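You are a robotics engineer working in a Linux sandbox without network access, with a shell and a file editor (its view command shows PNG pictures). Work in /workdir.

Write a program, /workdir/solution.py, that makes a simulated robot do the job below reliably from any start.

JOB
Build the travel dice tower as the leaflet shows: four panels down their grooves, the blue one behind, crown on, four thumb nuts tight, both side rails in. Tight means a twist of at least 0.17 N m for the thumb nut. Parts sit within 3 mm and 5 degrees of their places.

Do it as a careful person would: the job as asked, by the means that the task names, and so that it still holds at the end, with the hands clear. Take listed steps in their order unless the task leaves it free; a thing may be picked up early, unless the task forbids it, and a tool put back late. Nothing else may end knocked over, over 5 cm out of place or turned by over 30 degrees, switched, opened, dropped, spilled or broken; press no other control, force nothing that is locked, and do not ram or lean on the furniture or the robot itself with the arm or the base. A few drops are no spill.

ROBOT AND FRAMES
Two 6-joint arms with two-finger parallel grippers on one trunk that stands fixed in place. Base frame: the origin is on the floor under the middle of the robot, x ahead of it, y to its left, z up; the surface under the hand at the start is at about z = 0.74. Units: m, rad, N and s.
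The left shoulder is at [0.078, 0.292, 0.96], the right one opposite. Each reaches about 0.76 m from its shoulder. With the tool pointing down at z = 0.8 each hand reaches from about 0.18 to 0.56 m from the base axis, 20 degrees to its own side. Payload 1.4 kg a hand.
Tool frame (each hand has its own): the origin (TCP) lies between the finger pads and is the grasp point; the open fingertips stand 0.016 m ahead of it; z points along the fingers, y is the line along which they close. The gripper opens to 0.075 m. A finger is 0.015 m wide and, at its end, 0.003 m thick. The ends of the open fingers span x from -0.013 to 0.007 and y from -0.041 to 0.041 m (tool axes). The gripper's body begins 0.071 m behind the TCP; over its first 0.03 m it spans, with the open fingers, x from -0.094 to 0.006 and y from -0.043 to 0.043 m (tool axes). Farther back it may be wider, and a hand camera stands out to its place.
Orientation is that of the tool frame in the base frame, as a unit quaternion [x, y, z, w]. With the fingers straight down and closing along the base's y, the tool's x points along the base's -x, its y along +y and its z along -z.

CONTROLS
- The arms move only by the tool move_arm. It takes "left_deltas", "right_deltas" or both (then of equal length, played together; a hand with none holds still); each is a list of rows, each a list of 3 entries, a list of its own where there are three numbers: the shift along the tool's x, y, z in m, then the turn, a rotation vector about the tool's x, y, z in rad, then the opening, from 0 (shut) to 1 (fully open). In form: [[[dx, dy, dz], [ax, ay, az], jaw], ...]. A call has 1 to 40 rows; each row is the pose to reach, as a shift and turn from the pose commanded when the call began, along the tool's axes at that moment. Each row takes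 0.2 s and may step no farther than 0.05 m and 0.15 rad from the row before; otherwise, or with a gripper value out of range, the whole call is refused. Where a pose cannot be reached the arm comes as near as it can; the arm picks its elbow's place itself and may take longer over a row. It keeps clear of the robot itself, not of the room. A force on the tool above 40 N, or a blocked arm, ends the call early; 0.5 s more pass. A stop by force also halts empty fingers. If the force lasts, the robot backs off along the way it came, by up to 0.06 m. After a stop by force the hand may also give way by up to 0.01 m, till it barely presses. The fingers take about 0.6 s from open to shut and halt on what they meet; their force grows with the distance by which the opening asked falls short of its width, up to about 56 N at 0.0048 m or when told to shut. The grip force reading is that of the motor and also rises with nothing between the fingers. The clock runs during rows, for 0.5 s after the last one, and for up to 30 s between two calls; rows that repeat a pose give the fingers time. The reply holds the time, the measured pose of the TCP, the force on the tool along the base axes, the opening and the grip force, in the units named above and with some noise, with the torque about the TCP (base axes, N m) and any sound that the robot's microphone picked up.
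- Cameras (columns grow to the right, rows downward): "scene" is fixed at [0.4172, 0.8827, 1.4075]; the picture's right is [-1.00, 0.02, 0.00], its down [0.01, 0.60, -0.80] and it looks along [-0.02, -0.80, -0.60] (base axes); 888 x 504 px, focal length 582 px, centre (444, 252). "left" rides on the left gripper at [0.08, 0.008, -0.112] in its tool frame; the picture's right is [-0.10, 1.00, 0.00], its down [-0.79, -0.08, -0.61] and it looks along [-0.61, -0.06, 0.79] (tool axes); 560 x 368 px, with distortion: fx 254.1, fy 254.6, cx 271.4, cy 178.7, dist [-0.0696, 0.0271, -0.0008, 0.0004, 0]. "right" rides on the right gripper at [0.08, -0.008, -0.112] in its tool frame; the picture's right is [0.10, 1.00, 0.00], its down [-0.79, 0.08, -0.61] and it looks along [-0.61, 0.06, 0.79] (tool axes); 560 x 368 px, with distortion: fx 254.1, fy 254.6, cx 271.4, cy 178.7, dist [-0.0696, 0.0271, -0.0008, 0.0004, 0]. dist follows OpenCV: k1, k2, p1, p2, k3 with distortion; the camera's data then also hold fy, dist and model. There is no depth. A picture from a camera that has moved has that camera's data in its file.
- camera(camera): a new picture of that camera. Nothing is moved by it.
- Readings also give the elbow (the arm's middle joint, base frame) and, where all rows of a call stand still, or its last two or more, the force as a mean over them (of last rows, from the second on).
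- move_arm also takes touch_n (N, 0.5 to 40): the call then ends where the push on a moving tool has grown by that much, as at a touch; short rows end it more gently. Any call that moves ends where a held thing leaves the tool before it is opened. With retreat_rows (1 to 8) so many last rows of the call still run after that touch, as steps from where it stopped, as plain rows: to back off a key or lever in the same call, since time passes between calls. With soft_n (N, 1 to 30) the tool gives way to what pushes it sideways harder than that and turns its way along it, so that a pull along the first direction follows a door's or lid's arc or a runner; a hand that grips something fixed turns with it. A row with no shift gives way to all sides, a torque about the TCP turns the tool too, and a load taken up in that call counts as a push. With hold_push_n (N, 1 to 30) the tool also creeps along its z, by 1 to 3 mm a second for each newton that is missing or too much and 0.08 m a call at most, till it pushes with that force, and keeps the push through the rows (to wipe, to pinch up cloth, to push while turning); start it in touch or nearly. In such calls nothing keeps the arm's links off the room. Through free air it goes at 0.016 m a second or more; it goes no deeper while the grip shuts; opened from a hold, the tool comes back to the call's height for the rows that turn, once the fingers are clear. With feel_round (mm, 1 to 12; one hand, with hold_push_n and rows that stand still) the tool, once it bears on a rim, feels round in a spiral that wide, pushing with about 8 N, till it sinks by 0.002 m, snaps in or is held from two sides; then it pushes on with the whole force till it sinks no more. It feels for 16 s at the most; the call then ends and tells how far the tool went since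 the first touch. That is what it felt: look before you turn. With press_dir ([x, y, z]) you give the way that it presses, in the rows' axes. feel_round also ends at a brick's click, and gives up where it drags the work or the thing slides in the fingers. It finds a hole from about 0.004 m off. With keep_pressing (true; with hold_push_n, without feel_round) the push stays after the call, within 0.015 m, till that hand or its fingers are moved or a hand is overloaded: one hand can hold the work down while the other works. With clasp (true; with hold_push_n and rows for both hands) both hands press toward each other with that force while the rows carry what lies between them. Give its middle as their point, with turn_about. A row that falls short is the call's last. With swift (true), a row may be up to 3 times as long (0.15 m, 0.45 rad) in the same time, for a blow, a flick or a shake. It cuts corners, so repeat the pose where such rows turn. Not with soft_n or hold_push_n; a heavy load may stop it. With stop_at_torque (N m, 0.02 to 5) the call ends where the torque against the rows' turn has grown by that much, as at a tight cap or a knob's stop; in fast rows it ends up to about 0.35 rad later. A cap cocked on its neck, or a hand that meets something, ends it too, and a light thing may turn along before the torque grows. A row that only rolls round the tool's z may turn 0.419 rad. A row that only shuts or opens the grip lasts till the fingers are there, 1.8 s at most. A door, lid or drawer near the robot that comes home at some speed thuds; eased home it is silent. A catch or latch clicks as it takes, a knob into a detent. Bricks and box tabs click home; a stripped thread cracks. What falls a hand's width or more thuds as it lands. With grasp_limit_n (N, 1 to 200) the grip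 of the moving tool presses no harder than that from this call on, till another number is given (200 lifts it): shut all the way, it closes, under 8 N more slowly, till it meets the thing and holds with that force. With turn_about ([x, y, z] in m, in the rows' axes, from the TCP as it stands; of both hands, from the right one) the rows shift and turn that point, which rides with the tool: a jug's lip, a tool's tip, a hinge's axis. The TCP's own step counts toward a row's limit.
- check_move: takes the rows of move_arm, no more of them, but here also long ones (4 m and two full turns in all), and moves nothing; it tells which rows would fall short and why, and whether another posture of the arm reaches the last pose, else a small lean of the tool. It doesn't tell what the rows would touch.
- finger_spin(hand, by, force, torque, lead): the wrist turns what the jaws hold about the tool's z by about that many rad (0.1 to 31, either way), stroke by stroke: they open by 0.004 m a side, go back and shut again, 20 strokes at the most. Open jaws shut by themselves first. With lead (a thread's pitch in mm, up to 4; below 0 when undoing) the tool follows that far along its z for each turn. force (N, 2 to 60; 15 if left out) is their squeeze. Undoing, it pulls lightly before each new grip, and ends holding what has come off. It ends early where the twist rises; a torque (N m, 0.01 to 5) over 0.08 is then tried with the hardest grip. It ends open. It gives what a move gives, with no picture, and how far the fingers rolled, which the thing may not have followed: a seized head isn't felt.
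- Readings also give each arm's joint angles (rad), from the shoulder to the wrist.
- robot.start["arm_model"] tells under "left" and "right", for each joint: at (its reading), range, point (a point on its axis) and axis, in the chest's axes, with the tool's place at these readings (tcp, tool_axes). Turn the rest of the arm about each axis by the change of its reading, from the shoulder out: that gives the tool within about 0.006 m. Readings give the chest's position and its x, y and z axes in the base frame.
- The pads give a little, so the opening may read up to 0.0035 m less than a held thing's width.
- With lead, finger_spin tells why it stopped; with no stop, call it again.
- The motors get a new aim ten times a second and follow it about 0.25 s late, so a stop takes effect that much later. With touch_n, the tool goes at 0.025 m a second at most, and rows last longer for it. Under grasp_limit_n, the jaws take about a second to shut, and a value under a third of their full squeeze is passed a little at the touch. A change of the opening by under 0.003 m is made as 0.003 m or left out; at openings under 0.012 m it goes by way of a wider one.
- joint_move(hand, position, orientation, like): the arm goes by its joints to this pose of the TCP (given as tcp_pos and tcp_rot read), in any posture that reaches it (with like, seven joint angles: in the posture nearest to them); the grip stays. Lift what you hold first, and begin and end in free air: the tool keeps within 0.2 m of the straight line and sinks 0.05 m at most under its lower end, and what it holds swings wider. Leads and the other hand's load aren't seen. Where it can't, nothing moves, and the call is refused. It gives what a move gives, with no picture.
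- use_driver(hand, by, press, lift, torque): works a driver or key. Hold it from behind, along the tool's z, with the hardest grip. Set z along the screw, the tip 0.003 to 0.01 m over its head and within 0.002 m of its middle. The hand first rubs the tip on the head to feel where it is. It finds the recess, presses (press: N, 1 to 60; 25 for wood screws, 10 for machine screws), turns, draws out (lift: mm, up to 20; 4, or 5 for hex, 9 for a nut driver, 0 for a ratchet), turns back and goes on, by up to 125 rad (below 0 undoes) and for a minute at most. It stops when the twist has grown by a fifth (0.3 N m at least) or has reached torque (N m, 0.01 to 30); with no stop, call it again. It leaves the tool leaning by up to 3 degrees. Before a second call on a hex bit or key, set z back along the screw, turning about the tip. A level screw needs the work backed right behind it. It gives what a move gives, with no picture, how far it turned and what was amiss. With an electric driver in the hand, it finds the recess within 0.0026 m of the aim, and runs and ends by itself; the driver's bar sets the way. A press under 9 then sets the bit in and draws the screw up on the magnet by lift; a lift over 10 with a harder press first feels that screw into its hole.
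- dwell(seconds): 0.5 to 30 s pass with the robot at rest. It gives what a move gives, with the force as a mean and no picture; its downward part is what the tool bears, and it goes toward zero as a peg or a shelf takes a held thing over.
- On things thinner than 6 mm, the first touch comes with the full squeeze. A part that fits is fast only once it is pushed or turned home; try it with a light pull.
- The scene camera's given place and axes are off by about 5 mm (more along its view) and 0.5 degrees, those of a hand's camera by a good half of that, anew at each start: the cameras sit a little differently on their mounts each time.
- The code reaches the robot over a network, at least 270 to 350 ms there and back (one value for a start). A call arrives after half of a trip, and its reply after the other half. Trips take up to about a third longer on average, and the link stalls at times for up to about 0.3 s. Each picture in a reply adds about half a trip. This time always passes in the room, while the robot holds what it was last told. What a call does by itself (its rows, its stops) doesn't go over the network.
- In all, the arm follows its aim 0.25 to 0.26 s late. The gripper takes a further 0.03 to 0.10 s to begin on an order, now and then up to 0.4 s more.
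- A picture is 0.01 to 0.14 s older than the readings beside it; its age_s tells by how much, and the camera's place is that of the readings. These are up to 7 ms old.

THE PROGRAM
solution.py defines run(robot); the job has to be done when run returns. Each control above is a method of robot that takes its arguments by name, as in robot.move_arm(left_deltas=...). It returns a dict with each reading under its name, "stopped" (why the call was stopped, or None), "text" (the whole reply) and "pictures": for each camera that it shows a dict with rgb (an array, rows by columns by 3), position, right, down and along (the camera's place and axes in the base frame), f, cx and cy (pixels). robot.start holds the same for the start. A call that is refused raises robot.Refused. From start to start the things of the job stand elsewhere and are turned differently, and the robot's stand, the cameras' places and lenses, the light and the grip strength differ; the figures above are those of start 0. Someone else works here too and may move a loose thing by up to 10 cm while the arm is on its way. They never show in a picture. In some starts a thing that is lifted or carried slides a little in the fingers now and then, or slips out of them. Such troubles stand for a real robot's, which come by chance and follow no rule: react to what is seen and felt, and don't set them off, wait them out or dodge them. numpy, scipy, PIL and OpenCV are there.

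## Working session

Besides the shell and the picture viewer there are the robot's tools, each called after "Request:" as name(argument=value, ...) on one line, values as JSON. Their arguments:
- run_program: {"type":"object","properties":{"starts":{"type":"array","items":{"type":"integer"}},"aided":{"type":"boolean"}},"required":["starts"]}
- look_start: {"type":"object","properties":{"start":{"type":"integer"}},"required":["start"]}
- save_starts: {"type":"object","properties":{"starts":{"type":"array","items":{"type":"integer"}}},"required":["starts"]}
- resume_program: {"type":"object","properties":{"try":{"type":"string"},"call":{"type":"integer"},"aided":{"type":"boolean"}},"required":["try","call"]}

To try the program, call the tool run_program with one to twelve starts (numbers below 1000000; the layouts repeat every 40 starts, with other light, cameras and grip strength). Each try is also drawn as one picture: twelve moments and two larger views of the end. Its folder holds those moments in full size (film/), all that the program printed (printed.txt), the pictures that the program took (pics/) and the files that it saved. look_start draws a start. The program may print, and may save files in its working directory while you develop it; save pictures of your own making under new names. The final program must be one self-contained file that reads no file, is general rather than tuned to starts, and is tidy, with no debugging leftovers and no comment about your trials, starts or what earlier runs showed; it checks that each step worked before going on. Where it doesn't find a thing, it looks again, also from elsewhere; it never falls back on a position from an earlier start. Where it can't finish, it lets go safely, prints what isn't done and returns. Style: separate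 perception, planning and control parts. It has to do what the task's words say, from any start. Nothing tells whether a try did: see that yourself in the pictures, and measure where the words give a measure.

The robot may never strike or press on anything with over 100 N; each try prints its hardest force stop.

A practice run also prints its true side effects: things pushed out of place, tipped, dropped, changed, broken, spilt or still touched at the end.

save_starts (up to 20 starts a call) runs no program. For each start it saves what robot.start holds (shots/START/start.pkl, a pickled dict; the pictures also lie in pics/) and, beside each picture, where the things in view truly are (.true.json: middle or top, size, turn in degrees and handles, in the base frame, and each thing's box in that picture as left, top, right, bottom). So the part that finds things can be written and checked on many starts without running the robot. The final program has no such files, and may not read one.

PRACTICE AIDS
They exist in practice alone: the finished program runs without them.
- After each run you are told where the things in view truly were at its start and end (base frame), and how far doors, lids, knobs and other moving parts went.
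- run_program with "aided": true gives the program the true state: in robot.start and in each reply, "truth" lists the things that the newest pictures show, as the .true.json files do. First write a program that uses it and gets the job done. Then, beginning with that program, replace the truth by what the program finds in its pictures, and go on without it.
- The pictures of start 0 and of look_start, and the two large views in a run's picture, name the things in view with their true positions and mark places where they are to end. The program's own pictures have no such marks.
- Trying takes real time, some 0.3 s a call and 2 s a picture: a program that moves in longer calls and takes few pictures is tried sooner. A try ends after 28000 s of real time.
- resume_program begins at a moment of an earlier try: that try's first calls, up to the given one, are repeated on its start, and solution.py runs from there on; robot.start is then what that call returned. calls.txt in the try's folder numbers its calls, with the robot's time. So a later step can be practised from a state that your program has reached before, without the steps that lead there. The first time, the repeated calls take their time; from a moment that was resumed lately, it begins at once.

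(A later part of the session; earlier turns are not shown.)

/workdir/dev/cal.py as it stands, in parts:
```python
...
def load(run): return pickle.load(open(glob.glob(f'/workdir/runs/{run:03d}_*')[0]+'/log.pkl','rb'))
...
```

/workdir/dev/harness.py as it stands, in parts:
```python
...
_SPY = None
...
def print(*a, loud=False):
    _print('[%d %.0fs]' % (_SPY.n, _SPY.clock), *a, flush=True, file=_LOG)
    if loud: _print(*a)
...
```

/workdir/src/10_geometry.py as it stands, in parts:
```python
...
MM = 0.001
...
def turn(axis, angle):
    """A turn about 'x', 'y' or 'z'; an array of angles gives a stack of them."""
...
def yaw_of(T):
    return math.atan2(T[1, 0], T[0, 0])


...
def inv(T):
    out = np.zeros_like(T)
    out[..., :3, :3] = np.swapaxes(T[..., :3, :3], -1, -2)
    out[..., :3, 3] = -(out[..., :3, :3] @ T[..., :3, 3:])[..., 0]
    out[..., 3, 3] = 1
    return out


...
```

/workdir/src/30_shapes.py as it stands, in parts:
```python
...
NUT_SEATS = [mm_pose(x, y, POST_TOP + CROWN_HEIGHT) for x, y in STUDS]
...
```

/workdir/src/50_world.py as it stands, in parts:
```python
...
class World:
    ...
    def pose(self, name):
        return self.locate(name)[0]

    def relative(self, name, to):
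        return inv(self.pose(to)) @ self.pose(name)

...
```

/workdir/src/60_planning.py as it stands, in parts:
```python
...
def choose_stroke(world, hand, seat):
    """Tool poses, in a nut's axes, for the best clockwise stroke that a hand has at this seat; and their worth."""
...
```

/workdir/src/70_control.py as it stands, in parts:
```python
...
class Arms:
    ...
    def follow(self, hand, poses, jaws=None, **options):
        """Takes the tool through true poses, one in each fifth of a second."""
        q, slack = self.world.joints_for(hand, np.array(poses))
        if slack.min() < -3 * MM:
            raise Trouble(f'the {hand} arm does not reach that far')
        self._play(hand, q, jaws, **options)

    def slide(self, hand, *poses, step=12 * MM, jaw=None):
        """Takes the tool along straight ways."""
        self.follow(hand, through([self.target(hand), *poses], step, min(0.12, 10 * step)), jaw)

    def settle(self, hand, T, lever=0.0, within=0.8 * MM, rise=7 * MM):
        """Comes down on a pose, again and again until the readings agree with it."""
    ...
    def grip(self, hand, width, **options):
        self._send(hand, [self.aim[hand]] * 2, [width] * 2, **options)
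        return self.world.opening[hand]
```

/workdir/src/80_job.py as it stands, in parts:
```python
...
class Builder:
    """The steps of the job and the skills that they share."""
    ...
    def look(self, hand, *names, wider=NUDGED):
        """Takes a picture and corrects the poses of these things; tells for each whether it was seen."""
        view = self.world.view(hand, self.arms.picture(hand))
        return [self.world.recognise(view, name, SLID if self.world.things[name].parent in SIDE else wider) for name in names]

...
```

```bash
cd /workdir && cat src/60_planning.py
```

```text
# ======================================================================
# Planning
# ======================================================================

ROBOT_BODY = [box((-300, 175), (-420, 420), (815, 872)), box((-300, 80), (-130, 130), (0, 1700)),
              box((0, 120), (240, 360), (870, 1010)), box((0, 120), (-240, -360), (870, 1010))]
SPARE_REACH, ARM_TO_ARM = 10 * MM, 35 * MM


def surroundings(world):
    """The table, the robot's body, and the room behind and beside the kit that the hands stay out of."""
    boxes = ROBOT_BODY + [box((-1000, 2000), (-2000, 2000), (0, TABLE / MM)), box((-1000, 2000), (-650, -2000), (0, 2000))]
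    if 'tray' in world.known():
        tray = pose(None, world.pose('tray')[:3, 3])
        boxes += [box((0, 300), (-250, 300), (0, 330), tray @ shift(0.15) @ turn('y', 0.35)),
                  box((-1000, 1000), (-380, -2000), (0, 1000), tray)]
    if 'stand' in world.known():
        boxes.append(box((110, 400), (130, 450), (0, 150), pose(None, world.pose('stand')[:3, 3])))
    if not {'frame', 'stand', 'tray'} <= set(world.known()):
        boxes.append(box((200, 700), (-600, 600), (0, 925)))
    return Solid(boxes)


def load_balls(shape, T, spacing=9 * MM):
    """Small balls along the edges of a shape that has the pose T."""
    _, keep = np.unique(np.rint(shape.points / spacing), axis=0, return_index=True)
    return np.column_stack([apply(T, shape.points[keep]), np.full(len(keep), 1 * MM)])


class Room:
    """What one hand and its load have to keep clear of.

    `partner` holds joint readings that the other arm will pass; False leaves that arm out.
    """

    FAR = 0.06

    def __init__(self, world, hand, but=(), opening=None, partner=()):
        self.world, self.hand, self.fixed = world, hand, surroundings(world)
        self.things = [(inv(world.pose(name)), world.things[name].shape) for name in world.known()
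                       if world.root(name) != hand and name not in but]
        self.balls = hand_balls(world.opening[hand] if opening is None else opening)
        for name in world.known():
            if world.root(name) == hand and name not in but:
                self.balls = np.vstack([self.balls, load_balls(world.things[name].shape, world.relative(name, hand))])
        self.partner, other = None, OTHER[hand]
        if partner is not False:
            P, radii = arm_balls(world.chain(other, np.array([world.q[other], *partner])), hand_balls(world.opening[other]))
            self.partner = P.reshape(-1, 3), np.tile(radii, len(P))

    def ball_gaps(self, P, radii):
        gap = np.minimum(self.fixed.distance(P) - radii, self.FAR)
        radii = np.broadcast_to(radii, gap.shape)
        for into, shape in self.things:
            local = apply(into, P)
            near = np.linalg.norm(np.maximum(np.abs(local - shape.middle) - shape.extent, 0), axis=-1) - radii < gap
            if near.any():
                gap[near] = np.minimum(gap[near], shape.distance(local[near]) - radii[near])
        return gap

    def gaps(self, q):
        """The least free space round the arm, for a stack of joint readings."""
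        P, radii = arm_balls(self.world.chain(self.hand, q), self.balls)
        gap = self.ball_gaps(P, radii).min(1)
        if self.partner is not None:
            Q, others = self.partner
            square = (P * P).sum(2)[..., None] + (Q * Q).sum(1) - 2 * P @ Q.T
            gap = np.minimum(gap, (np.sqrt(np.maximum(square, 0)) - radii[:, None] - others).min((1, 2)) - ARM_TO_ARM)
        return gap


def joint_line(a, b, step=0.04):
    return np.linspace(a, b, int(np.abs((b - a) * [1.3, 1.3, 1, 0.8, 0.8, 0.5]).max() / step) + 2)


def find_path(room, start, goal, rng, margin=20 * MM):
    """Joint readings along a free way from start to goal, or None. It may be tight only near its ends."""
    ends = np.array([start, goal])
    end_gaps, end_slack = room.gaps(ends), min(slack_of(ends).min(), SPARE_REACH / 2)

    def free(q):
        away = np.linalg.norm(q[:, None] - ends, axis=2)
        need = np.minimum(margin, (np.minimum(end_gaps, margin) - 1.5 * MM + 0.04 * away).min(1))
        return (room.gaps(q) >= need) & (slack_of(q) >= end_slack - 1e-4)

    raised = solve_joints(room.hand, shift(0, 0, span(0.03, 0.15, 5))[:, None] @ links(room.hand, ends)[6])[0].reshape(-1, 6)
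    nodes, checked = np.vstack([ends, raised[free(raised)]]), {}
    for count in (0, 30, 100, 300, 600):
        if count:
            along = rng.choice([0, 1, 0.5], count) * 0.8 + 0.2 * rng.random(count)
            q = start + along[:, None] * (goal - start)
            q += rng.standard_normal((count, 6)) * rng.choice([0.12, 0.3, 0.6], (count, 1))
            q[:, 1] -= 0.3 * rng.random(count)
            nodes = np.vstack([nodes, q[free(q)]])
        cost = np.linalg.norm(nodes[:, None] - nodes, axis=2)
        cost = cost + 0.15 * cost ** 2 + 0.1
        for _ in range(40 + count // 2):
            way = shortest_way(cost, [edge for edge, ok in checked.items() if not ok])
            if way is None:
                break
            for edge in zip(way, way[1:]):
                if edge not in checked:
                    checked[edge] = checked[edge[::-1]] = free(joint_line(*nodes[list(edge)])).all()
                if not checked[edge]:
                    break
            else:
                return nodes[way]
    return None


def shortest_way(cost, blocked):
    """The cheapest way from node 0 to node 1."""
    cost = cost.copy()
    for edge in blocked:
        cost[edge] = 0
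    before = dijkstra(cost, indices=0, return_predecessors=True)[1]
    way = [1]
    while way[-1] > 0:
        way.append(int(before[way[-1]]))
    return way[::-1] if way[-1] == 0 else None


def view_candidates(world, hand, room, middle, distances, count=1500):
    """Free joint readings at which a hand's camera faces a point; the present ones among them."""
    rng, found = world.rng, [world.q[hand][None]]
    toward = middle - shoulder(hand)[:3, 3]
    for attempt in range(6):
        yaw = math.atan2(toward[1], toward[0]) + rng.uniform(-1.7, 1.7, count)
        T = hand_down(yaw, rng.uniform(-0.6, 1.3, count)) @ turn('x', rng.uniform(-0.7, 0.7, count))
        ray = np.column_stack([rng.uniform(-0.35, 0.35, count), rng.uniform(-0.45, -0.2, count), np.ones(count)])
        aimed = apply(world.camera_in_tool(hand), ray * rng.uniform(*distances, (count, 1)) * (1 + 0.06 * attempt))
        T[:, :3, 3] = middle - (T[:, :3, :3] @ aimed[..., None])[..., 0]
        q, slack = world.joints_for(hand, T)
        q = np.vstack([found.pop(), q[slack > SPARE_REACH][:250]])
        found.append(q[room.gaps(q) > 22 * MM] if len(q) else q)
        if len(found[0]) >= 70:
            break
    return found[0][:110]


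def choose_view(world, hand, groups, distances, unlike=(), partner=(), steep=1.0):
    """Joint readings from which a hand's camera sees each group of points well, the best first.

    `unlike` holds earlier places of a camera, which the new one should differ from.
    """
    view, middle = world.latest[hand], np.mean([P.mean(0) for P in groups], 0)
    q = view_candidates(world, hand, Room(world, hand, opening=OPENING, partner=partner), middle, distances)
    screens, scores = world.screens(hand), []
    for camera, joints in zip(world.chain(hand, q)[6] @ world.camera_in_tool(hand), q):
        eye, motion = camera[:3, 3], np.linalg.norm(joints - world.q[hand])
        score = -0.08 * motion - 0.15 * (motion > 0)
        for P in groups:
            seen = view.shows(apply(inv(camera), P))
            seen[seen] = ~screens.hides(eye, P[seen])
            score += 1.5 * math.log(seen.mean() + 0.01) / len(groups)
        distance = np.linalg.norm(eye - middle)
        way = (eye - middle) / distance
        score += steep * math.log(max(way[2], 0.05)) - 0.8 * math.log(max(distance, distances[0]))
        for earlier in unlike:
            score -= ramp(way @ (earlier - middle) / np.linalg.norm(earlier - middle), 0.75, 1.0)
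        scores.append(score)
    return q[np.argsort(scores)[::-1][:4]]


def marks_of(world, name, near=None, reach=0.07, count=50):
    """Some points on a thing's edges, in the room; with `near`, those round that point."""
    P = apply(world.pose(name), world.things[name].shape.points)
    if near is not None:
        away = np.linalg.norm(P - near, axis=1)
        P = P[away <= max(reach, np.sort(away)[min(count, len(P) - 1)])]
    return P[world.rng.permutation(len(P))[:count]]


# ---------------------------------------------------------------------- grips

def kind_of(name):
    return 'panel' if name in PANELS else name.split()[0]


WIDTH = {'panel': 5 * MM, 'crown': 28 * MM, 'nut': 23 * MM, 'rail': 10 * MM, 'frame': 20 * MM}
RELEASE = 9 * MM
MARGIN = {'panel': 22 * MM, 'crown': 20 * MM, 'nut': 18 * MM, 'rail': 20 * MM, 'frame': 22 * MM}


def over_tips(pitch):
    """How far the TCP lies above the fingertips' lowest corner."""
    return (16 * np.cos(pitch) + np.maximum(10 * np.sin(pitch), -5 * np.sin(pitch))) * MM


def grips_for(name):
    """Tool poses in a part's own axes, and what each costs against the plainest one."""
    kind, halves, quarters = kind_of(name), [0, math.pi], np.arange(4) * math.pi / 2
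    if kind == 'panel':
        x, yaw, pitch = lattice(span(-28, 28, 9) * MM, halves, np.arange(-0.9, 1.25, 0.1)).T
        G = shift(x, 0, PANEL_HEIGHT[name] * MM - 21 * MM + over_tips(pitch)) @ hand_down(yaw, pitch)
    elif kind == 'crown':
        bar, x, yaw, pitch = lattice(quarters, [0.0], halves, np.arange(-0.3, 0.65, 0.1)).T
        G = turn('z', bar) @ shift(x, POST * MM, 2 * MM + over_tips(pitch)) @ hand_down(yaw, pitch)
    elif kind == 'rail':
        x, yaw, pitch = lattice(span(-30, 30, 7) * MM, halves, np.arange(-0.7, 0.85, 0.1)).T
        G = shift(x, 0, 11 * MM + over_tips(pitch)) @ hand_down(yaw, pitch)
    elif kind == 'nut':
        yaw, pitch = lattice(np.arange(12) * math.pi / 6, np.arange(-0.6, 0.9, 0.1)).T
        G, x = nut_grip(yaw, pitch), 0.1 * (pitch - 0.2)
    else:
        stud, yaw, pitch = lattice(range(4), quarters, np.arange(-0.75, 1.25, 0.15)).T
        u, v = np.array(STUDS)[stud.astype(int)].T * MM
        G = shift(u, v, (POST_TOP - 22) * MM) @ hand_down(yaw, pitch)
        x = 4 * np.abs(u + 0.0095) + 0.02 * (np.abs(np.cos(yaw)) < 0.5)
    return G, 0.008 * np.abs(pitch) + 0.15 * np.abs(x)


class Entry:
    """A way for a part into its seat. Its poses are told by the corner of its foot that leads.

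    That corner lies `reach` mm from the middle toward `side`, `across` mm toward `out` and `height` mm
    over the mouth. The other corner is raised by `tilt` and swung toward `out` by `yaw`.
    """

    def __init__(self, name, seat, side=1, out=1):
        self.name, self.seat, self.side, self.out = name, seat, side, out
        self.half, mouth = {'panel': (PANEL_HALF, POST_TOP), 'rail': (RAIL_HALF, BASE_TOP)}.get(kind_of(name), (0, STUD_TOP))
        self.depth = mouth - seat[2, 3] / MM

    def pose(self, reach, across, height, tilt=0.0, yaw=0.0, roll=0.0):
        """The part's pose in the frame."""
        return (self.seat @ shift(self.side * reach * MM, self.out * across * MM, (self.depth + height) * MM)
                @ turn('z', -self.side * self.out * yaw) @ turn('y', self.side * tilt) @ turn('x', -self.out * roll)
                @ shift(-self.side * self.half * MM))

    def values(self, T):
        """What `pose` takes to give this pose."""
        T = inv(self.seat) @ T
        x, y, z = apply(T, (self.side * self.half * MM, 0, 0)) / MM
        return np.array([self.side * x, self.out * y, z - self.depth, -self.side * math.asin(T[2, 0]),
                         -self.side * self.out * yaw_of(T), -self.out * math.atan2(T[2, 1], T[2, 2])])

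    def hover(self):
        """Where the part is measured before it goes in."""
        return self.pose(*{'panel': BESIDE_GROOVE, 'rail': OVER_SLOT}.get(kind_of(self.name), OVER_STUD))

    def passes(self):
        """The poses that take most reach and room."""
        more = {'panel': [OVER_GROOVE, (44, 0, 0, 0.1)], 'rail': [(50, 0, -4, 0.06)],
                'nut': [(0, 0, 0, 0, FIRST_TURN / 2), (0, 0, 0, 0, FIRST_TURN)]}.get(kind_of(self.name), [])
        return [self.seat, self.hover()] + [self.pose(*values) for values in more]


BESIDE_GROOVE, OVER_GROOVE = (30, 22, 9, 0.1, 0.16), (31, -2, 9, 0.1, 0.16)
OVER_SLOT, OVER_STUD, FIRST_TURN = (46, 0, 32, 0.06), (0, 0, 12), 1.2


def ways_in(name, seat):
    if name == 'crown' or name in NUTS:
        count = 4 if name == 'crown' else 12
        return [Entry(name, seat @ turn('z', 2 * math.pi * k / count)) for k in range(count)]
    return [Entry(name, seat @ turn('z', (out < 0) * math.pi), side, out)
            for side in (-1, 1) for out in ((1,) if name in PANEL_RAMP else (1, -1))]


def built_before(world, name):
    """The tower, in the frame's axes, as it stands when a part's turn comes."""
    seats = {**PANEL_SEAT, 'crown': CROWN_SEAT, **dict(zip(NUTS, NUT_SEATS))}
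    boxes = list(world.things['frame'].shape.boxes)
    for earlier in itertools.takewhile(lambda n: n != name, seats):
        boxes += world.things[earlier].shape.placed(seats[earlier])
    return Solid(boxes)


def finger_room(world, name, tools):
    """The free space round the fingers as they let go of a part, for tool poses in the frame."""
    balls = hand_balls(WIDTH[kind_of(name)] + RELEASE)
    balls = balls[balls[:, 2] < 0] if name == 'crown' else balls
    return (built_before(world, name).distance(apply(tools, balls[:, :3])) - balls[:, 3]).min(1)


def rate_pickups(world, hand, name, G):
    """For each grip, how well a part can be taken where it lies (m of reach and room to spare)."""
    T = world.pose(name) @ G
    q, slack = world.joints_for(hand, T)
    slack = np.minimum(slack, world.joints_for(hand, shift(0, 0, 0.045) @ T)[1])
    kind, near = kind_of(name), slack > 0
    if near.any():
        room = Room(world, hand, [name], WIDTH[kind] + MARGIN[kind], partner=False)
        P, radii = arm_balls(world.chain(hand, q[near]), room.balls)
        gaps = room.ball_gaps(P, radii)
        tips = np.r_[np.zeros(9, bool), room.balls[:, 2] > -0.02]
        slack[near] = np.minimum(slack[near], np.minimum(8 * gaps[:, tips].min(1) + 0.03, 3 * gaps[:, ~tips].min(1) - 0.01))
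    return slack


def rate_plans(world, hand, name, seat, frames, held=None):
    """For each pose of the frame: the best rating of a part's move, and its grip and way in."""
    G, cost = grips_for(name) if held is None else (held[None], np.zeros(1))
    rating = np.minimum(rate_pickups(world, hand, name, G) if held is None else np.ones(1), 0.04)
    best, plans = np.full(len(frames), -1.0), [None] * len(frames)
    for way in ways_in(name, seat):
        room = np.min([finger_room(world, name, T @ G) for T in way.passes()], 0) - MM
        usable = np.flatnonzero((rating > 0) & (room > 0) | (held is not None))
        if len(usable):
            slack = world.joints_for(hand, frames[:, None, None] @ np.array(way.passes())[:, None] @ G[usable])[1].min(1)
            total = np.minimum(slack, np.minimum(rating, 8 * room)[usable])
            pick = (total - 0.5 * cost[usable]).argmax(1)
            for k, g in enumerate(pick):
                if total[k, g] - 0.5 * cost[usable[g]] > best[k]:
                    best[k], plans[k] = total[k, g] - 0.5 * cost[usable[g]], (G[usable[g]], way)
    return best, plans


def nut_grip(yaw, pitch):
    return shift(0, 0, 3.5 * MM + over_tips(pitch)) @ hand_down(yaw, pitch)


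def rate_turning(world, hand, nuts, pitches=(0.0, 0.2, 0.4, 0.6)):
    """For poses of a nut: the reach left over in a quarter turn, for each pitch and each middle yaw."""
    yaws = np.arange(24) * math.pi / 12
    pitch, yaw = lattice(pitches, yaws).T
    slack = world.joints_for(hand, shift(*(nuts[:, :3, 3] + (0, 0, 0.008)).T)[:, None] @ nut_grip(yaw, pitch))[1]
    slack = slack.reshape(len(nuts), len(pitches), len(yaws))
    return np.min([np.roll(slack, k, 2) for k in range(-3, 4)], 0)


def choose_stroke(world, hand, seat):
    """Tool poses, in a nut's axes, for the best clockwise stroke that a hand has at this seat; and their worth."""
    room, best = Room(world, hand, opening=WIDTH['nut'] + MARGIN['nut'], partner=False, but=NUTS), (0, None)
    for pitch in (0.2, 0.35, 0.5, 0.65):
        G = nut_grip(-np.arange(0, 4 * math.pi, 0.14), pitch)
        q, slack = world.joints_for(hand, world.pose('frame') @ seat @ shift(0, 0, 6 * MM) @ G)
        fine = slack > 1.5 * SPARE_REACH
        fine[fine] = room.gaps(q[fine]) > 5 * MM if fine.any() else False
        bounds = np.flatnonzero(np.diff(np.r_[0, fine, 0])).reshape(-1, 2)
        for first, last in bounds:
            best = max(best, (0.14 * (last - first - 1) / (0.6 + 2 * pitch), G[first:last]), key=lambda entry: entry[0])
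    return best


# ---------------------------------------------------------------------- the frame's place

FRAME_RIM = np.vstack([lattice(span(-120, 120, 13), [-68, 68], [8]), lattice([-120, 120], span(-68, 68, 8), [8])]) * MM


def frame_room(world, frames):
    """The free space round the frame's base at these poses."""
    boxes = [b for name in ('stand', 'tray') for b in world.things[name].shape.placed(world.pose(name))]
    return Solid(boxes).distance(apply(frames, FRAME_RIM)).min(-1)


def rate_frames(world, frames):
    """The reach left over in the hardest step of the job, for these poses of the frame."""
    ratings = [rate_plans(world, 'left', name, PANEL_SEAT[name], frames)[0] for name in PANELS]
    ratings.append(rate_plans(world, 'right', 'crown', CROWN_SEAT, frames)[0])
    ratings += [rate_plans(world, 'right', name, seat, frames)[0] for name, seat in zip(RAILS, RAIL_SEATS)]
    for seat in NUT_SEATS:
        left, right = (rate_turning(world, hand, frames @ seat).max((1, 2)) for hand in SIDE)
        ratings.append(np.minimum(np.maximum(left - 0.005, right), 0.025 + 0.1 * np.clip(right, 0, 0.03)))
    return np.min(ratings, 0) + 0.1 * np.mean(ratings, 0)


def choose_frame_place(world):
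    """A place between stand and tray, near the table's edge, from which all steps are in reach."""
    middle = (world.pose('stand')[1, 3] + world.pose('tray')[1, 3]) / 2
    back, y, yaw = lattice([0, 0.03], middle + np.arange(-0.04, 0.07, 0.012), np.radians(np.arange(-120, -59, 10))).T
    frames = flat(0 * y, y, TABLE, yaw)
    frames[:, 0, 3] = max(world.table_edge + 4 * MM, 0.225) + back - apply(frames, FRAME_RIM)[..., 0].min(1)
    room = frame_room(world, frames)
    frames = frames[room >= min(15 * MM, np.sort(room)[-5])]
    return frames[rate_frames(world, frames).argmax()]


def frame_way(world, goal):
    """Poses that take the frame to the goal: to a spot with room, round, and on."""
    start = world.pose('frame')
    a, b = (np.array([T[0, 3], T[1, 3], yaw_of(T)]) for T in (start, goal))
    b[2] = a[2] + wrap(b[2] - a[2])
    middle = (world.pose('stand')[1, 3] + world.pose('tray')[1, 3]) / 2
    spots = lattice(world.table_edge + np.arange(0.11, 0.3, 0.02), middle + np.arange(-0.03, 0.05, 0.006))
    spots = spots[spots[:, 0] > 0.3]
    best = -np.inf, None
    for stations in [[a, b]] + [[a, (*spot, a[2] + lead * (b[2] - a[2])), (*spot, b[2] - 0.15 * (b[2] - a[2])), b]
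                                for spot in spots for lead in (0, 0.3)]:
        legs = [np.linspace(p, r, int(np.linalg.norm((r - p) * (1, 1, 0.12)) / 0.01) + 2)[1:]
                for p, r in zip(np.array(stations), np.array(stations)[1:])]
        x, y, yaw = np.vstack(legs).T
        frames = flat(x, y, TABLE, yaw)
        room = np.minimum(frame_room(world, frames), apply(frames, FRAME_RIM)[..., 0].min(1) - max(world.table_edge - 0.02, 0.2))
        score = -np.sum(ramp(-room, -0.025, 0.01) ** 3) - 0.02 * len(frames) - 1.0 * x.max()
        best = max(best, (score, frames), key=lambda entry: entry[0])
    return best[1]


def choose_frame_grip(world, way):
    """The hand and the grip on a post that take the frame farthest along its way, and how far."""
    G, cost = grips_for('frame')
    balls = hand_balls(WIDTH['frame'] + MARGIN['frame'])
    clear = (world.things['frame'].shape.distance(apply(G, balls[:, :3])) - balls[:, 3]).min(1) > 4 * MM
    G, cost, options = G[clear], cost[clear], []
    poses = np.concatenate([world.pose('frame')[None], way])
    for hand in SIDE:
        room = Room(world, hand, ['frame'], WIDTH['frame'], partner=False)
        q, slack = world.joints_for(hand, shift(0, 0, 0.02) @ poses[:, None] @ G)
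        for g in np.flatnonzero((slack[0] > SPARE_REACH) & (rate_pickups(world, hand, 'frame', G) > 5 * MM)):
            fine = (slack[:, g] > SPARE_REACH) & (room.gaps(q[:, g]) > 0.015)
            count = int(np.argmin(np.r_[fine, False])) - 1
            options += [(count / (1 + 30 * cost[g]), hand, G[g], count)] * (count > 0)
    return max(options, key=lambda option: option[0], default=(0, None, None, 0))[1:]
```

```bash
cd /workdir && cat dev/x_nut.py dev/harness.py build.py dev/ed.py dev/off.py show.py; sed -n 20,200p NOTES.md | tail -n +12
```

```text
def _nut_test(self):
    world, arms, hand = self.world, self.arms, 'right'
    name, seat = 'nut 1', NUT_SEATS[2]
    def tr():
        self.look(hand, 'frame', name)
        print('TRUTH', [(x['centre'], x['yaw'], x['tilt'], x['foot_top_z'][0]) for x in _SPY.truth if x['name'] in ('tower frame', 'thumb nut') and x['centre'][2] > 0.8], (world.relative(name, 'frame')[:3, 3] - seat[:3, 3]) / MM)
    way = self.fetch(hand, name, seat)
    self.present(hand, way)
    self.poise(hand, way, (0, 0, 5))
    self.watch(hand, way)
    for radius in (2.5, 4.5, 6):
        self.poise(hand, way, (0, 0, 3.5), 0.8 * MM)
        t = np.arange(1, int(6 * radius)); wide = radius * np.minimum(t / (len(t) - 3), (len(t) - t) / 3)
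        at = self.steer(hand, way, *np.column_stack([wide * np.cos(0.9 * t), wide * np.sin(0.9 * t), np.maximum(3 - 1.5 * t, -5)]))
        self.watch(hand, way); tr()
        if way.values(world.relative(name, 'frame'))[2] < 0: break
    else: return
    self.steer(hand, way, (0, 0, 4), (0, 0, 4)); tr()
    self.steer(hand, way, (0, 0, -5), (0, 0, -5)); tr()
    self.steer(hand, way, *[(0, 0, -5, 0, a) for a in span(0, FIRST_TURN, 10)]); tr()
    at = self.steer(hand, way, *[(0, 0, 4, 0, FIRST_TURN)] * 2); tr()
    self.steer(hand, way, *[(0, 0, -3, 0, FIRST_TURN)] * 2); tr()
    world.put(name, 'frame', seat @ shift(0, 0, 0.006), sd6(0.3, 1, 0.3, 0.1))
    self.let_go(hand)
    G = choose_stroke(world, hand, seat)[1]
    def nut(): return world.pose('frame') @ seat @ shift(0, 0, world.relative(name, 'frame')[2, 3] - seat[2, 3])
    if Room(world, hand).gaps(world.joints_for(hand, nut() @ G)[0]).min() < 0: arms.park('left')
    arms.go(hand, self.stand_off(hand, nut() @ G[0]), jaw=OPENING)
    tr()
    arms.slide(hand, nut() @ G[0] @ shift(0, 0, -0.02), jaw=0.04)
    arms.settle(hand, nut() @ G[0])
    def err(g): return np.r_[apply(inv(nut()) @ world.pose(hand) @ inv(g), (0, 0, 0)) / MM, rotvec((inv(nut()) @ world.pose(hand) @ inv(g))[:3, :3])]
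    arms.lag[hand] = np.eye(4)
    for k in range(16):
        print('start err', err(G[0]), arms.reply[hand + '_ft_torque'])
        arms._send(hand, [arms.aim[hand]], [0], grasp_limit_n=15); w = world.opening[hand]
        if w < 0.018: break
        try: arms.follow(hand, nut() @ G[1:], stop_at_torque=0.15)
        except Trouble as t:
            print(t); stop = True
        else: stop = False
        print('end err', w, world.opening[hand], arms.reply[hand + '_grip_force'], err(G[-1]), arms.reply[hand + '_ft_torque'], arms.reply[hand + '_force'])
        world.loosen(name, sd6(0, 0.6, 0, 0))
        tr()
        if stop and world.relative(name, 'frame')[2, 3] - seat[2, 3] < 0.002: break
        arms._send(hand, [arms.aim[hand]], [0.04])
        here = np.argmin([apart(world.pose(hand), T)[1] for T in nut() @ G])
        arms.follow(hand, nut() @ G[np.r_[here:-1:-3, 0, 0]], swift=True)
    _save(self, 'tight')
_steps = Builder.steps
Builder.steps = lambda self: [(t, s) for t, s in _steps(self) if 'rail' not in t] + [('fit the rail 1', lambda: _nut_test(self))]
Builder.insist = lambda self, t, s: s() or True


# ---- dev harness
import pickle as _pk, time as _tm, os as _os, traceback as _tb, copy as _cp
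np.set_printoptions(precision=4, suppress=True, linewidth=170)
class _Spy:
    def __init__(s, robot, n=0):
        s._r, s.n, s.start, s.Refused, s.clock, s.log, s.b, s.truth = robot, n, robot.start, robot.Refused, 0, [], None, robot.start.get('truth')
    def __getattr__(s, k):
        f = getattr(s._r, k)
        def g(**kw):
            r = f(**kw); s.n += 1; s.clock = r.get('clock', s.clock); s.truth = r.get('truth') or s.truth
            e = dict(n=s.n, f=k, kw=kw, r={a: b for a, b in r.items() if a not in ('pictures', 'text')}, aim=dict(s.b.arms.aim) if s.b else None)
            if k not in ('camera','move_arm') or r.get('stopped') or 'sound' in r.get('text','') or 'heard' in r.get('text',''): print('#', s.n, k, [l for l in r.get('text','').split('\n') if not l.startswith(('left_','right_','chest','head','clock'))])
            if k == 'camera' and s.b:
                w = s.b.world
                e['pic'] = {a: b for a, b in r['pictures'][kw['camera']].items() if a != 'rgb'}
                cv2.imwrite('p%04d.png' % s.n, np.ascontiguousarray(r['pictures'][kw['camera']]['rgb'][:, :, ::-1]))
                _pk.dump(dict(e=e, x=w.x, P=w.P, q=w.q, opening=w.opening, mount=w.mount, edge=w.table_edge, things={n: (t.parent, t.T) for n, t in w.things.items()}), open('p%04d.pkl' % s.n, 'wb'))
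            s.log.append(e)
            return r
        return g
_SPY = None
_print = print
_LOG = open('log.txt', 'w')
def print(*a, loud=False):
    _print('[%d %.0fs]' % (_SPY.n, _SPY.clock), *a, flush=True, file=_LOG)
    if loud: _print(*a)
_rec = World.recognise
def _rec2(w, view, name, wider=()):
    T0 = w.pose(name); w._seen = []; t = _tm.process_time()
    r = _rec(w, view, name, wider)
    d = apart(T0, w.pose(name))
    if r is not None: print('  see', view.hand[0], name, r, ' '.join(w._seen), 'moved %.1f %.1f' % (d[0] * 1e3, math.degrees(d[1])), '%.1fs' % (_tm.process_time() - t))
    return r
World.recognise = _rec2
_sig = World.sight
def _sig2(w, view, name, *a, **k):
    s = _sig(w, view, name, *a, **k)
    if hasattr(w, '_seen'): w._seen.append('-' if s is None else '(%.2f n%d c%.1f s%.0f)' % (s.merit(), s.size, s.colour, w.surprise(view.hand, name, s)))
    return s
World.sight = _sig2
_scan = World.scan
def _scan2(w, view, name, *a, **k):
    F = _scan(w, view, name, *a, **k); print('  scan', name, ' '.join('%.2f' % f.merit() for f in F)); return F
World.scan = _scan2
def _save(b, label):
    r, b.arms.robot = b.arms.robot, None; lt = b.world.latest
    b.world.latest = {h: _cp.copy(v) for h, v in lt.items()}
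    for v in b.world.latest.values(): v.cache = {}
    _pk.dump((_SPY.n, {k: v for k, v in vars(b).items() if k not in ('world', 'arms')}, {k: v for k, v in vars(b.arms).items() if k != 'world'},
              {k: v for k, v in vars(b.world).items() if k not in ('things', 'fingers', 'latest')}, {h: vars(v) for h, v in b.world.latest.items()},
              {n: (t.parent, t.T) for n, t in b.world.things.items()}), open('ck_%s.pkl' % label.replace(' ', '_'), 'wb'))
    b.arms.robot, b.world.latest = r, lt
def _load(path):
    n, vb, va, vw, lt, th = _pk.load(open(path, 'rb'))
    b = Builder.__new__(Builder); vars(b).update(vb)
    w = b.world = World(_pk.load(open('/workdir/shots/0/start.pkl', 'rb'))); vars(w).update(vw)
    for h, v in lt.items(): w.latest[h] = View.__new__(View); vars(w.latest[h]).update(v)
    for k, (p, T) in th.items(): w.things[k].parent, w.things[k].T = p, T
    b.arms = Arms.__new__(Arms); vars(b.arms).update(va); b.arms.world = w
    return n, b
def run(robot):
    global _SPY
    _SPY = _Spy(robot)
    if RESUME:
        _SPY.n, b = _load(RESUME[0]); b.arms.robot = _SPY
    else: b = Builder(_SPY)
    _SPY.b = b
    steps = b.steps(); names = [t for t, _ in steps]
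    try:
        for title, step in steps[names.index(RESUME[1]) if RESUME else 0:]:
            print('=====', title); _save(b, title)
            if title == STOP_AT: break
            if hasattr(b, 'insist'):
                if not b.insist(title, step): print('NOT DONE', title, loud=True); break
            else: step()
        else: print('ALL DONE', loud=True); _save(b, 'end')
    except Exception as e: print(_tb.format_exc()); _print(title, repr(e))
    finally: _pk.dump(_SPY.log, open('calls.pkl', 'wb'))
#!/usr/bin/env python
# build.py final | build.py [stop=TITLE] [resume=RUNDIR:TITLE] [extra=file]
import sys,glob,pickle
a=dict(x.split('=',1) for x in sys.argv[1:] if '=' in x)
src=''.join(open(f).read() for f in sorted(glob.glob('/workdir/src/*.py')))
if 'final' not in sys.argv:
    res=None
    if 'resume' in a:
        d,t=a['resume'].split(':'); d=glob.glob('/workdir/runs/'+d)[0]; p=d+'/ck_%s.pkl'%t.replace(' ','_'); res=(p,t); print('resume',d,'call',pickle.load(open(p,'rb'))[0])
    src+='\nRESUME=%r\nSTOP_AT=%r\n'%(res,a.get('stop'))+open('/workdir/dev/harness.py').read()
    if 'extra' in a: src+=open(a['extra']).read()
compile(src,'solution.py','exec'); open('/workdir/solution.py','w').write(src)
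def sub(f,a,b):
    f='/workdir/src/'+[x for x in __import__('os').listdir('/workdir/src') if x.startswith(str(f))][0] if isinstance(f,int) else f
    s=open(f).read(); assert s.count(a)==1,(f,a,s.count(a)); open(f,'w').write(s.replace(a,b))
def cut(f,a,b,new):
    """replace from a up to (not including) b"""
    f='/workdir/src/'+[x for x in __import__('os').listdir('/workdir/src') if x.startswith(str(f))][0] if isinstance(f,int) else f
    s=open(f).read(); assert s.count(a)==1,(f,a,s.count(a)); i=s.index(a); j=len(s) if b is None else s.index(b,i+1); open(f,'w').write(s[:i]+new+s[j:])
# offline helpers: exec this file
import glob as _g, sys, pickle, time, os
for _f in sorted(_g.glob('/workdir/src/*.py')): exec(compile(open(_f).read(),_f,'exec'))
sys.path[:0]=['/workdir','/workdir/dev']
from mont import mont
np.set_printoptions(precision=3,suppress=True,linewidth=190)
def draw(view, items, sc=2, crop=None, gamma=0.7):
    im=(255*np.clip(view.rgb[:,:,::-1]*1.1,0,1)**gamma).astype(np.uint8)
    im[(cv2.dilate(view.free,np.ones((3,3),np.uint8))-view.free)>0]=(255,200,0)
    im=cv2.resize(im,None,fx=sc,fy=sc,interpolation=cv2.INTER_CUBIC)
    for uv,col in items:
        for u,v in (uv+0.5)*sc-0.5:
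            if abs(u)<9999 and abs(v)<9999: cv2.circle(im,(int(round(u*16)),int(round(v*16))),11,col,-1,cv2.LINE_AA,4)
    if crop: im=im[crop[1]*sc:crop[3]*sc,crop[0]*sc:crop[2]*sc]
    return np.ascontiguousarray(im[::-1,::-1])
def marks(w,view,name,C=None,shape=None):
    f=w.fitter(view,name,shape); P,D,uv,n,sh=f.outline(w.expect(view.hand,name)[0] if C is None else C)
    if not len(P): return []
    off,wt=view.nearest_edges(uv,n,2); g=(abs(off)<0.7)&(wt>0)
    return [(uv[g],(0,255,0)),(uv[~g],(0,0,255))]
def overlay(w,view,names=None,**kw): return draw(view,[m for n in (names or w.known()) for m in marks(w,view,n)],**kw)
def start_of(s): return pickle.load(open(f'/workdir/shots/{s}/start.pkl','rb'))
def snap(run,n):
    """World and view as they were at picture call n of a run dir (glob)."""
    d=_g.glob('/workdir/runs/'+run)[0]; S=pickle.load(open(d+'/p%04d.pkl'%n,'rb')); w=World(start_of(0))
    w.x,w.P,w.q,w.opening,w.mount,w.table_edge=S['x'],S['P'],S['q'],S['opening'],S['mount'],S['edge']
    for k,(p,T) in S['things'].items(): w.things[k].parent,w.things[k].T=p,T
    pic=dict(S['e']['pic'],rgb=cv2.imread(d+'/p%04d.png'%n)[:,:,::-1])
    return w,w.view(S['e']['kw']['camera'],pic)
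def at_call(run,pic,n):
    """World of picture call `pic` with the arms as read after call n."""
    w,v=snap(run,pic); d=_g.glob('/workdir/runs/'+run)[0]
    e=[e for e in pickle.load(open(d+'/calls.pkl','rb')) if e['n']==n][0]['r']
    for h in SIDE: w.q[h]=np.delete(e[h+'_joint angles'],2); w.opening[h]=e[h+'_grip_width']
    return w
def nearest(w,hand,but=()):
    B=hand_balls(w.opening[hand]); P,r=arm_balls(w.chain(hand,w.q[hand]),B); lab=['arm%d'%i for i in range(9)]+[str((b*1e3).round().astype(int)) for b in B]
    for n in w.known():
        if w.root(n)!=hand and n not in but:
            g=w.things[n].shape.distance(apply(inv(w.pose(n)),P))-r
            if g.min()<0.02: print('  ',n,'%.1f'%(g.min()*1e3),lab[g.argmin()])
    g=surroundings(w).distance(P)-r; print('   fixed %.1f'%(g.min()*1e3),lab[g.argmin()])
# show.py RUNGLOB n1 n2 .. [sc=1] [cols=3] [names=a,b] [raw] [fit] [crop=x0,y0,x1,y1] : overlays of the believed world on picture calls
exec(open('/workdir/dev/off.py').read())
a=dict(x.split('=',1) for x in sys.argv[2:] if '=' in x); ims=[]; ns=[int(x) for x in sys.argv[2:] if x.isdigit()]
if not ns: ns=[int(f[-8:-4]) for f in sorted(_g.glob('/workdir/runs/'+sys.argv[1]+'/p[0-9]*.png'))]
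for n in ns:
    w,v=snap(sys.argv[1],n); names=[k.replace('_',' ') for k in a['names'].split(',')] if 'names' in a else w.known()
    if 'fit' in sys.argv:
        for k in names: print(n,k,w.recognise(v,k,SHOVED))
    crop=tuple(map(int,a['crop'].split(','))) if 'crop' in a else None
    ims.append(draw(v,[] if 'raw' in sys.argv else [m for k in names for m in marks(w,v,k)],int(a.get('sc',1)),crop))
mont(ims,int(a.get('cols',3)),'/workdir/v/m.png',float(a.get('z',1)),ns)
```

```bash
cd /workdir && ls runs | tail -30 && tail -40 runs/016_start12/log.txt && python - <<'E'
import pickle
L=pickle.load(open('runs/016_start12/calls.pkl','rb'))
for e in L[-4:]:
    print(e['n'],e['f'],{k:v for k,v in e['kw'].items() if 'deltas' not in k})
    print({k:v for k,v in e['r'].items() if k!='truth'})
for e in L[::-1]:
    if e['r'].get('truth'):
        for t in e['r']['truth']: print(t)
        break
E
```

```text
008_start17
008_start2
008_start25
008_start28
008_start3
008_start33
008_start35
008_start39
008_start7
008_start9
009_start0
010_start0
010_start11
010_start12
010_start33
011_start0
011_start11
011_start12
011_start33
012_start0
012_start11
012_start12
012_start33
013_start0
013_start11
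013_start12
013_start33
014_start12
015_start12
016_start12
[242 579s]   see r nut 1 True (0.69 n57 c1.0 s2) moved 0.8 0.0 0.1s
[242 579s] TRUTH [([0.307, -0.038, 0.827], -90.0, 0, 0.74), ([0.262, -0.028, 0.916], 27.0, 0, 0.908)] [ 0.0885 -0.1893  4.0268]
[244 585s] start err [ 0.2809 -1.9074  0.4457 -0.0049  0.0038 -0.0004] [0.02, 0.0, -0.01]
[246 594s] end err 0.0231 0.0231 14.4 [-0.1733 -0.4004 -0.2955  0.0012  0.0043  0.008 ] [-0.02, -0.06, 0.04] [-1.0, -2.3, 0.1]
[247 594s]   see r frame True (0.66 n529 c0.9 s2) moved 0.0 0.0 0.5s
[247 594s]   see r nut 1 True (0.70 n58 c1.0 s1) moved 0.4 0.0 0.1s
[247 594s] TRUTH [([0.307, -0.038, 0.827], -90.0, 0, 0.74), ([0.262, -0.028, 0.915], 170.0, 0, 0.908)] [ 0.0955 -0.1621  3.5825]
[249 600s] start err [ 0.8308 -0.4573  0.6226 -0.0009  0.0029 -0.004 ] [-0.03, -0.01, -0.01]
[251 609s] end err 0.0231 0.023 14.8 [-0.547  -0.9039 -0.5309 -0.0033 -0.0001  0.0101] [0.1, -0.09, 0.03] [-0.9, -1.6, 0.3]
[252 609s]   see r frame True (0.64 n535 c0.9 s4) moved 0.0 0.0 0.5s
[252 609s]   see r nut 1 True (0.79 n58 c1.0 s5) moved 1.2 0.0 0.1s
[252 609s] TRUTH [([0.307, -0.038, 0.827], -90.0, 0, 0.74), ([0.262, -0.028, 0.915], -42.0, 0, 0.907)] [ 0.0976 -0.1521  2.3326]
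[254 615s] start err [-0.2732 -1.024   0.227  -0.0002  0.0042 -0.006 ] [0.01, 0.01, -0.02]
[256 624s] end err 0.0223 0.0218 11.4 [-0.7151 -0.7463  0.0909  0.0029  0.006   0.0067] [0.03, -0.03, 0.06] [-1.1, -1.7, 0.5]
[257 624s]   see r frame True (0.66 n532 c0.9 s4) moved 0.0 0.0 0.6s
[257 624s]   see r nut 1 True (0.64 n54 c1.0 s3) moved 0.8 0.0 0.1s
[257 624s] TRUTH [([0.307, -0.038, 0.827], -90.0, 0, 0.74), ([0.262, -0.028, 0.914], 108.0, 0, 0.907)] [ 0.0967 -0.1309  1.4811]
[259 630s] start err [-0.151  -0.5822  0.384  -0.0021  0.0044 -0.006 ] [0.01, 0.01, 0.01]
[261 638s] end err 0.0226 0.0222 12.5 [-0.4789 -0.9817  0.0192 -0.0018  0.0011  0.0123] [0.02, 0.02, 0.1] [1.3, 2.7, 0.6]
[262 638s]   see r frame True (0.65 n532 c0.9 s2) moved 0.0 0.0 0.6s
[262 638s]   see r nut 1 True (0.77 n54 c1.0 s2) moved 0.0 0.0 0.1s
[262 638s] TRUTH [([0.307, -0.038, 0.827], -90.0, 0, 0.74), ([0.262, -0.028, 0.914], -112.0, 0, 0.906)] [ 0.1207 -0.0974  1.483 ]
[264 644s] start err [ 0.4134 -0.4969 -0.0309 -0.0063  0.0036 -0.0037] [0.0, 0.01, 0.01]
[266 653s] end err 0.0229 0.0228 14.2 [-1.1617 -1.2694 -0.9839 -0.0023  0.0041  0.009 ] [-0.01, 0.0, 0.02] [-0.7, -0.3, -0.7]
[267 653s]   see r frame True (0.67 n534 c0.9 s3) moved 0.0 0.0 0.6s
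[267 653s]   see r nut 1 True (0.74 n55 c1.0 s3) moved 0.7 0.0 0.1s
[267 653s] TRUTH [([0.307, -0.038, 0.827], -90.0, 0, 0.74), ([0.262, -0.028, 0.913], 30.0, 0, 0.905)] [ 0.1372 -0.0643  0.7818]
[269 659s] start err [ 1.0436  0.462   0.6721 -0.0026  0.0009 -0.0051] [-0.01, 0.0, -0.04]
[271 669s] end err 0.0232 0.0224 11.2 [ 0.472  -0.283  -0.179   0.0045 -0.0028  0.0241] [-0.02, -0.05, 0.12] [-2.0, -2.1, 1.1]
[272 669s]   see r frame True (0.68 n543 c1.0 s2) moved 0.0 0.0 0.5s
[272 669s]   see r nut 1 True (0.73 n57 c1.0 s2) moved 0.7 0.0 0.1s
[272 669s] TRUTH [([0.307, -0.038, 0.827], -90.0, 0, 0.74), ([0.262, -0.028, 0.912], -155.0, 0, 0.905)] [ 0.1502 -0.0378  0.0986]
[274 675s] start err [ 0.2533 -1.1588  0.6213 -0.0058  0.0057 -0.0015] [0.0, -0.01, 0.01]
[276 680s] # 276 move_arm ["right joints allow a turn about the tool's z of: [3.491, -0.698]", 'stopped in row 6 (right hand): the torque grew by the amount asked; the commanded pose is now the measured one']
[276 680s] the right arm stopped: stopped in row 6 (right hand): the torque grew by the amount asked; the commanded pose is now the measured one
[276 680s] end err 0.0231 0.0222 10.6 [-1.5321 -2.8063 -0.1464 -0.0117 -0.02   -3.136 ] [0.02, -0.05, -0.01] [-1.1, -1.3, -0.7]
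[277 680s]   see r frame True (0.70 n256 c1.0 s9) moved 0.1 0.0 0.5s
[277 680s]   see r nut 1 True (0.71 n58 c0.9 s2) moved 0.6 0.0 0.1s
[277 680s] TRUTH [([0.307, -0.038, 0.827], -90.0, 0, 0.74), ([0.262, -0.028, 0.912], -155.0, 0, 0.905)] [ 0.2244 -0.0026 -0.5265]
[277 680s] ALL DONE
274 move_arm {'swift': True}
{'stopped': None, 'clock': 675.0, 'left_tcp_pos': [0.2975, 0.0707, 0.9612], 'left_tcp_rot': [0.633, 0.504, -0.471, 0.353], 'left_force': [-0.3, -0.3, 0.7], 'left_mean force': [-0.17, -0.15, 0.12], 'left_ft_torque': [0.05, 0.01, -0.05], 'left_grip_width': 0.0749, 'left_grip_force': 0.0, 'left_joint angles': [0.314, 0.091, 0.0, 2.11, 0.764, 0.318, -1.356], 'left_elbow': [0.1021, 0.286, 1.2231], 'right_tcp_pos': [0.255, -0.0181, 0.9321], 'right_tcp_rot': [0.988, -0.121, -0.088, -0.039], 'right_force': [-1.0, -0.7, 0.6], 'right_mean force': [-1.24, -1.79, -0.73], 'right_ft_torque': [0.0, -0.01, 0.01], 'right_grip_width': 0.0403, 'right_grip_force': 0.0, 'right_joint angles': [0.991, 0.234, 0.0, 1.733, 1.183, 1.379, -1.906], 'right_elbow': [0.1038, -0.232, 1.217], "right joints allow a turn about the tool's z of": [1.396, 0.0], 'chest position': [0.0, -0.0001, 0.9599], 'chest axes': [[1.0, 0.0, 0.0], [0.0, 1.0, 0.0], [0.0, 0.0, 1.0]]}
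275 move_arm {'grasp_limit_n': 15}
{'stopped': None, 'clock': 677.5, 'left_tcp_pos': [0.2975, 0.0707, 0.9612], 'left_tcp_rot': [0.633, 0.504, -0.471, 0.353], 'left_force': [0.4, -0.2, -0.4], 'left_mean force': [-0.25, -0.17, -0.06], 'left_ft_torque': [-0.02, 0.03, 0.01], 'left_grip_width': 0.0749, 'left_grip_force': 0.0, 'left_joint angles': [0.314, 0.091, 0.0, 2.11, 0.764, 0.318, -1.356], 'left_elbow': [0.1021, 0.286, 1.2231], 'right_tcp_pos': [0.2566, -0.0183, 0.9314], 'right_tcp_rot': [0.988, -0.124, -0.087, -0.038], 'right_force': [1.5, 2.2, 0.4], 'right_mean force': [0.26, -0.14, 0.06], 'right_ft_torque': [0.04, -0.02, 0.07], 'right_grip_width': 0.0231, 'right_grip_force': 15.5, 'right_joint angles': [0.99, 0.236, 0.0, 1.733, 1.182, 1.382, -1.904], 'right_elbow': [0.1051, -0.2319, 1.2171], "right joints allow a turn about the tool's z of": [1.396, 0.0], 'chest position': [0.0, -0.0001, 0.9599], 'chest axes': [[1.0, 0.0, 0.0], [0.0, 1.0, 0.0], [0.0, 0.0, 1.0]]}
276 move_arm {'stop_at_torque': 0.15}
{'stopped': 'stopped in row 6 (right hand): the torque grew by the amount asked; the commanded pose is now the measured one', 'clock': 680.4, 'left_tcp_pos': [0.2977, 0.0709, 0.9611], 'left_tcp_rot': [0.633, 0.504, -0.471, 0.353], 'left_force': [-1.8, -0.7, 0.6], 'left_ft_torque': [0.01, 0.01, 0.03], 'left_grip_width': 0.0749, 'left_grip_force': 0.0, 'left_joint angles': [0.314, 0.091, 0.0, 2.11, 0.766, 0.318, -1.358], 'left_elbow': [0.1021, 0.286, 1.2231], 'right_tcp_pos': [0.2533, -0.0156, 0.9315], 'right_tcp_rot': [0.899, -0.422, -0.093, -0.071], 'right_force': [-1.1, -1.3, -0.7], 'right_ft_torque': [0.02, -0.05, -0.01], 'right_grip_width': 0.0222, 'right_grip_force': 10.6, 'right_joint angles': [0.995, 0.229, 0.0, 1.744, 1.052, 1.367, -1.258], 'right_elbow': [0.1029, -0.2331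, 1.2171], "right joints allow a turn about the tool's z of": [3.491, -0.698], 'chest position': [0.0, -0.0001, 0.9599], 'chest axes': [[1.0, 0.0, 0.0], [0.0, 1.0, 0.0], [0.0, 0.0, 1.0]], 'stopped in row 6 (right hand)': 'the torque grew by the amount asked; the commanded pose is now the measured one'}
277 camera {'camera': 'right'}
{'stopped': None, 'taken': ''}
{'name': 'tower frame', 'centre': [0.307, -0.038, 0.827], 'size': [0.24, 0.136, 0.174], 'yaw': -90.0, 'tilt': 0, 'foot_top_z': [0.74, 0.914]}
{'name': 'short yellow panel', 'centre': [0.306, -0.004, 0.841], 'size': [0.079, 0.053, 0.102], 'yaw': -180.0, 'tilt': 1, 'foot_top_z': [0.789, 0.892]}
{'name': 'clear panel', 'centre': [0.262, 0.017, 0.825], 'size': [0.079, 0.005, 0.134], 'yaw': -90.0, 'tilt': 0, 'foot_top_z': [0.758, 0.892]}
{'name': 'tall red panel', 'centre': [0.307, 0.038, 0.825], 'size': [0.079, 0.053, 0.134], 'yaw': 0.0, 'tilt': 0, 'foot_top_z': [0.758, 0.892]}
{'name': 'square crown', 'centre': [0.307, 0.018, 0.899], 'size': [0.118, 0.118, 0.012], 'yaw': -180.0, 'tilt': 0, 'foot_top_z': [0.893, 0.905]}
{'name': 'side rail', 'centre': [0.364, -0.391, 0.761], 'size': [0.096, 0.01, 0.03], 'yaw': -88.0, 'tilt': 0, 'foot_top_z': [0.746, 0.776]}
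{'name': 'thumb nut', 'centre': [0.495, -0.37, 0.753], 'size': [0.024, 0.024, 0.015], 'yaw': -88.0, 'tilt': 0, 'foot_top_z': [0.746, 0.761]}
{'name': 'thumb nut', 'centre': [0.497, -0.426, 0.753], 'size': [0.024, 0.024, 0.015], 'yaw': -88.0, 'tilt': 0, 'foot_top_z': [0.746, 0.761]}
{'name': 'thumb nut', 'centre': [0.262, -0.028, 0.912], 'size': [0.024, 0.024, 0.015], 'yaw': -155.0, 'tilt': 0, 'foot_top_z': [0.905, 0.92]}
{'name': 'panel stand', 'centre': [0.401, 0.261, 0.753], 'size': [0.23, 0.17, 0.026], 'yaw': -101.0, 'tilt': 0, 'foot_top_z': [0.74, 0.766]}
{'name': 'fittings tray', 'centre': [0.432, -0.325, 0.746], 'size': [0.28, 0.215, 0.013], 'yaw': -88.0, 'tilt': 0, 'foot_top_z': [0.74, 0.753]}
```

View /workdir/start0/pics/000_scene.png

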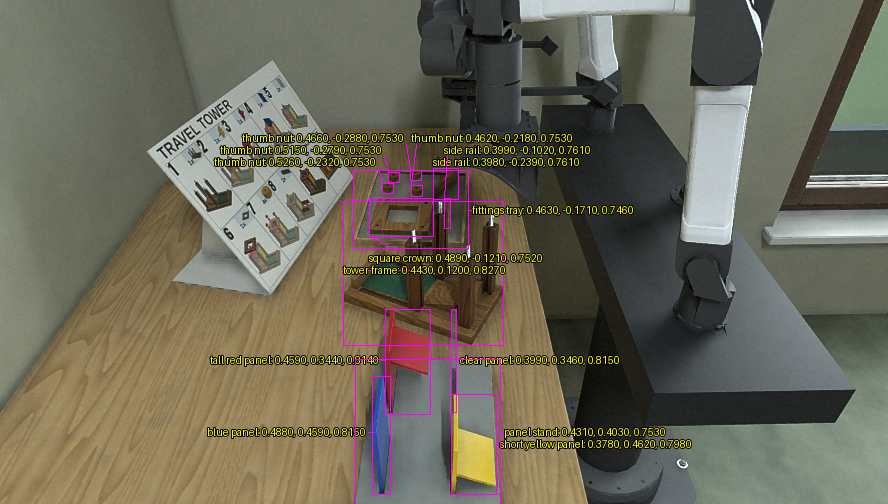

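```bash
cd /workdir && cat > dev/x_tight.py <<'E'
def _tight(self):
    world, arms, hand = self.world, self.arms, 'right'
    name, seat = 'nut 1', NUT_SEATS[2]
    def tr():
        self.look(hand, 'frame', name)
        print('TRUTH', [(x['centre'], x['yaw'], x['tilt'], x['foot_top_z'][0]) for x in _SPY.truth if x['name'] in ('tower frame', 'thumb nut') and x['centre'][2] > 0.8], (world.relative(name, 'frame')[:3, 3] - seat[:3, 3]) / MM)
    G = choose_stroke(world, hand, seat)[1]
    nut = world.pose('frame') @ seat
    arms.grip(hand, 0.04)
    arms.lag[hand] = np.eye(4)
    arms.slide(hand, nut @ G[4])
    arms.settle(hand, nut @ G[4]); arms.lag[hand] = np.eye(4)
    print('w', arms.grip(hand, 0, grasp_limit_n=200), arms.reply['right_grip_force'], arms.reply['right_ft_torque'])
    tr()
    for k in range(1, 31):
        a = 0.03 * k
        arms.follow(hand, [nut @ turn('z', -a) @ G[4]] * 3)
        r = arms.reply
        print('a %.2f' % a, 'got %.3f' % -yaw_of(inv(nut) @ world.pose(hand) @ inv(G[4])), r['right_ft_torque'], r['right_force'], r['right_grip_width'], r['right_grip_force'], [k for k in r if 'mean' in k])
        if k % 3 == 0: tr()
    arms.grip(hand, 0.04); tr()
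Builder.steps = lambda self: [('tight', lambda: _tight(self))]
Builder.insist = lambda self, t, s: s() or True
E
python build.py resume=016_start12:tight extra=dev/x_tight.py
```

```text
resume /workdir/runs/016_start12 call 277
```

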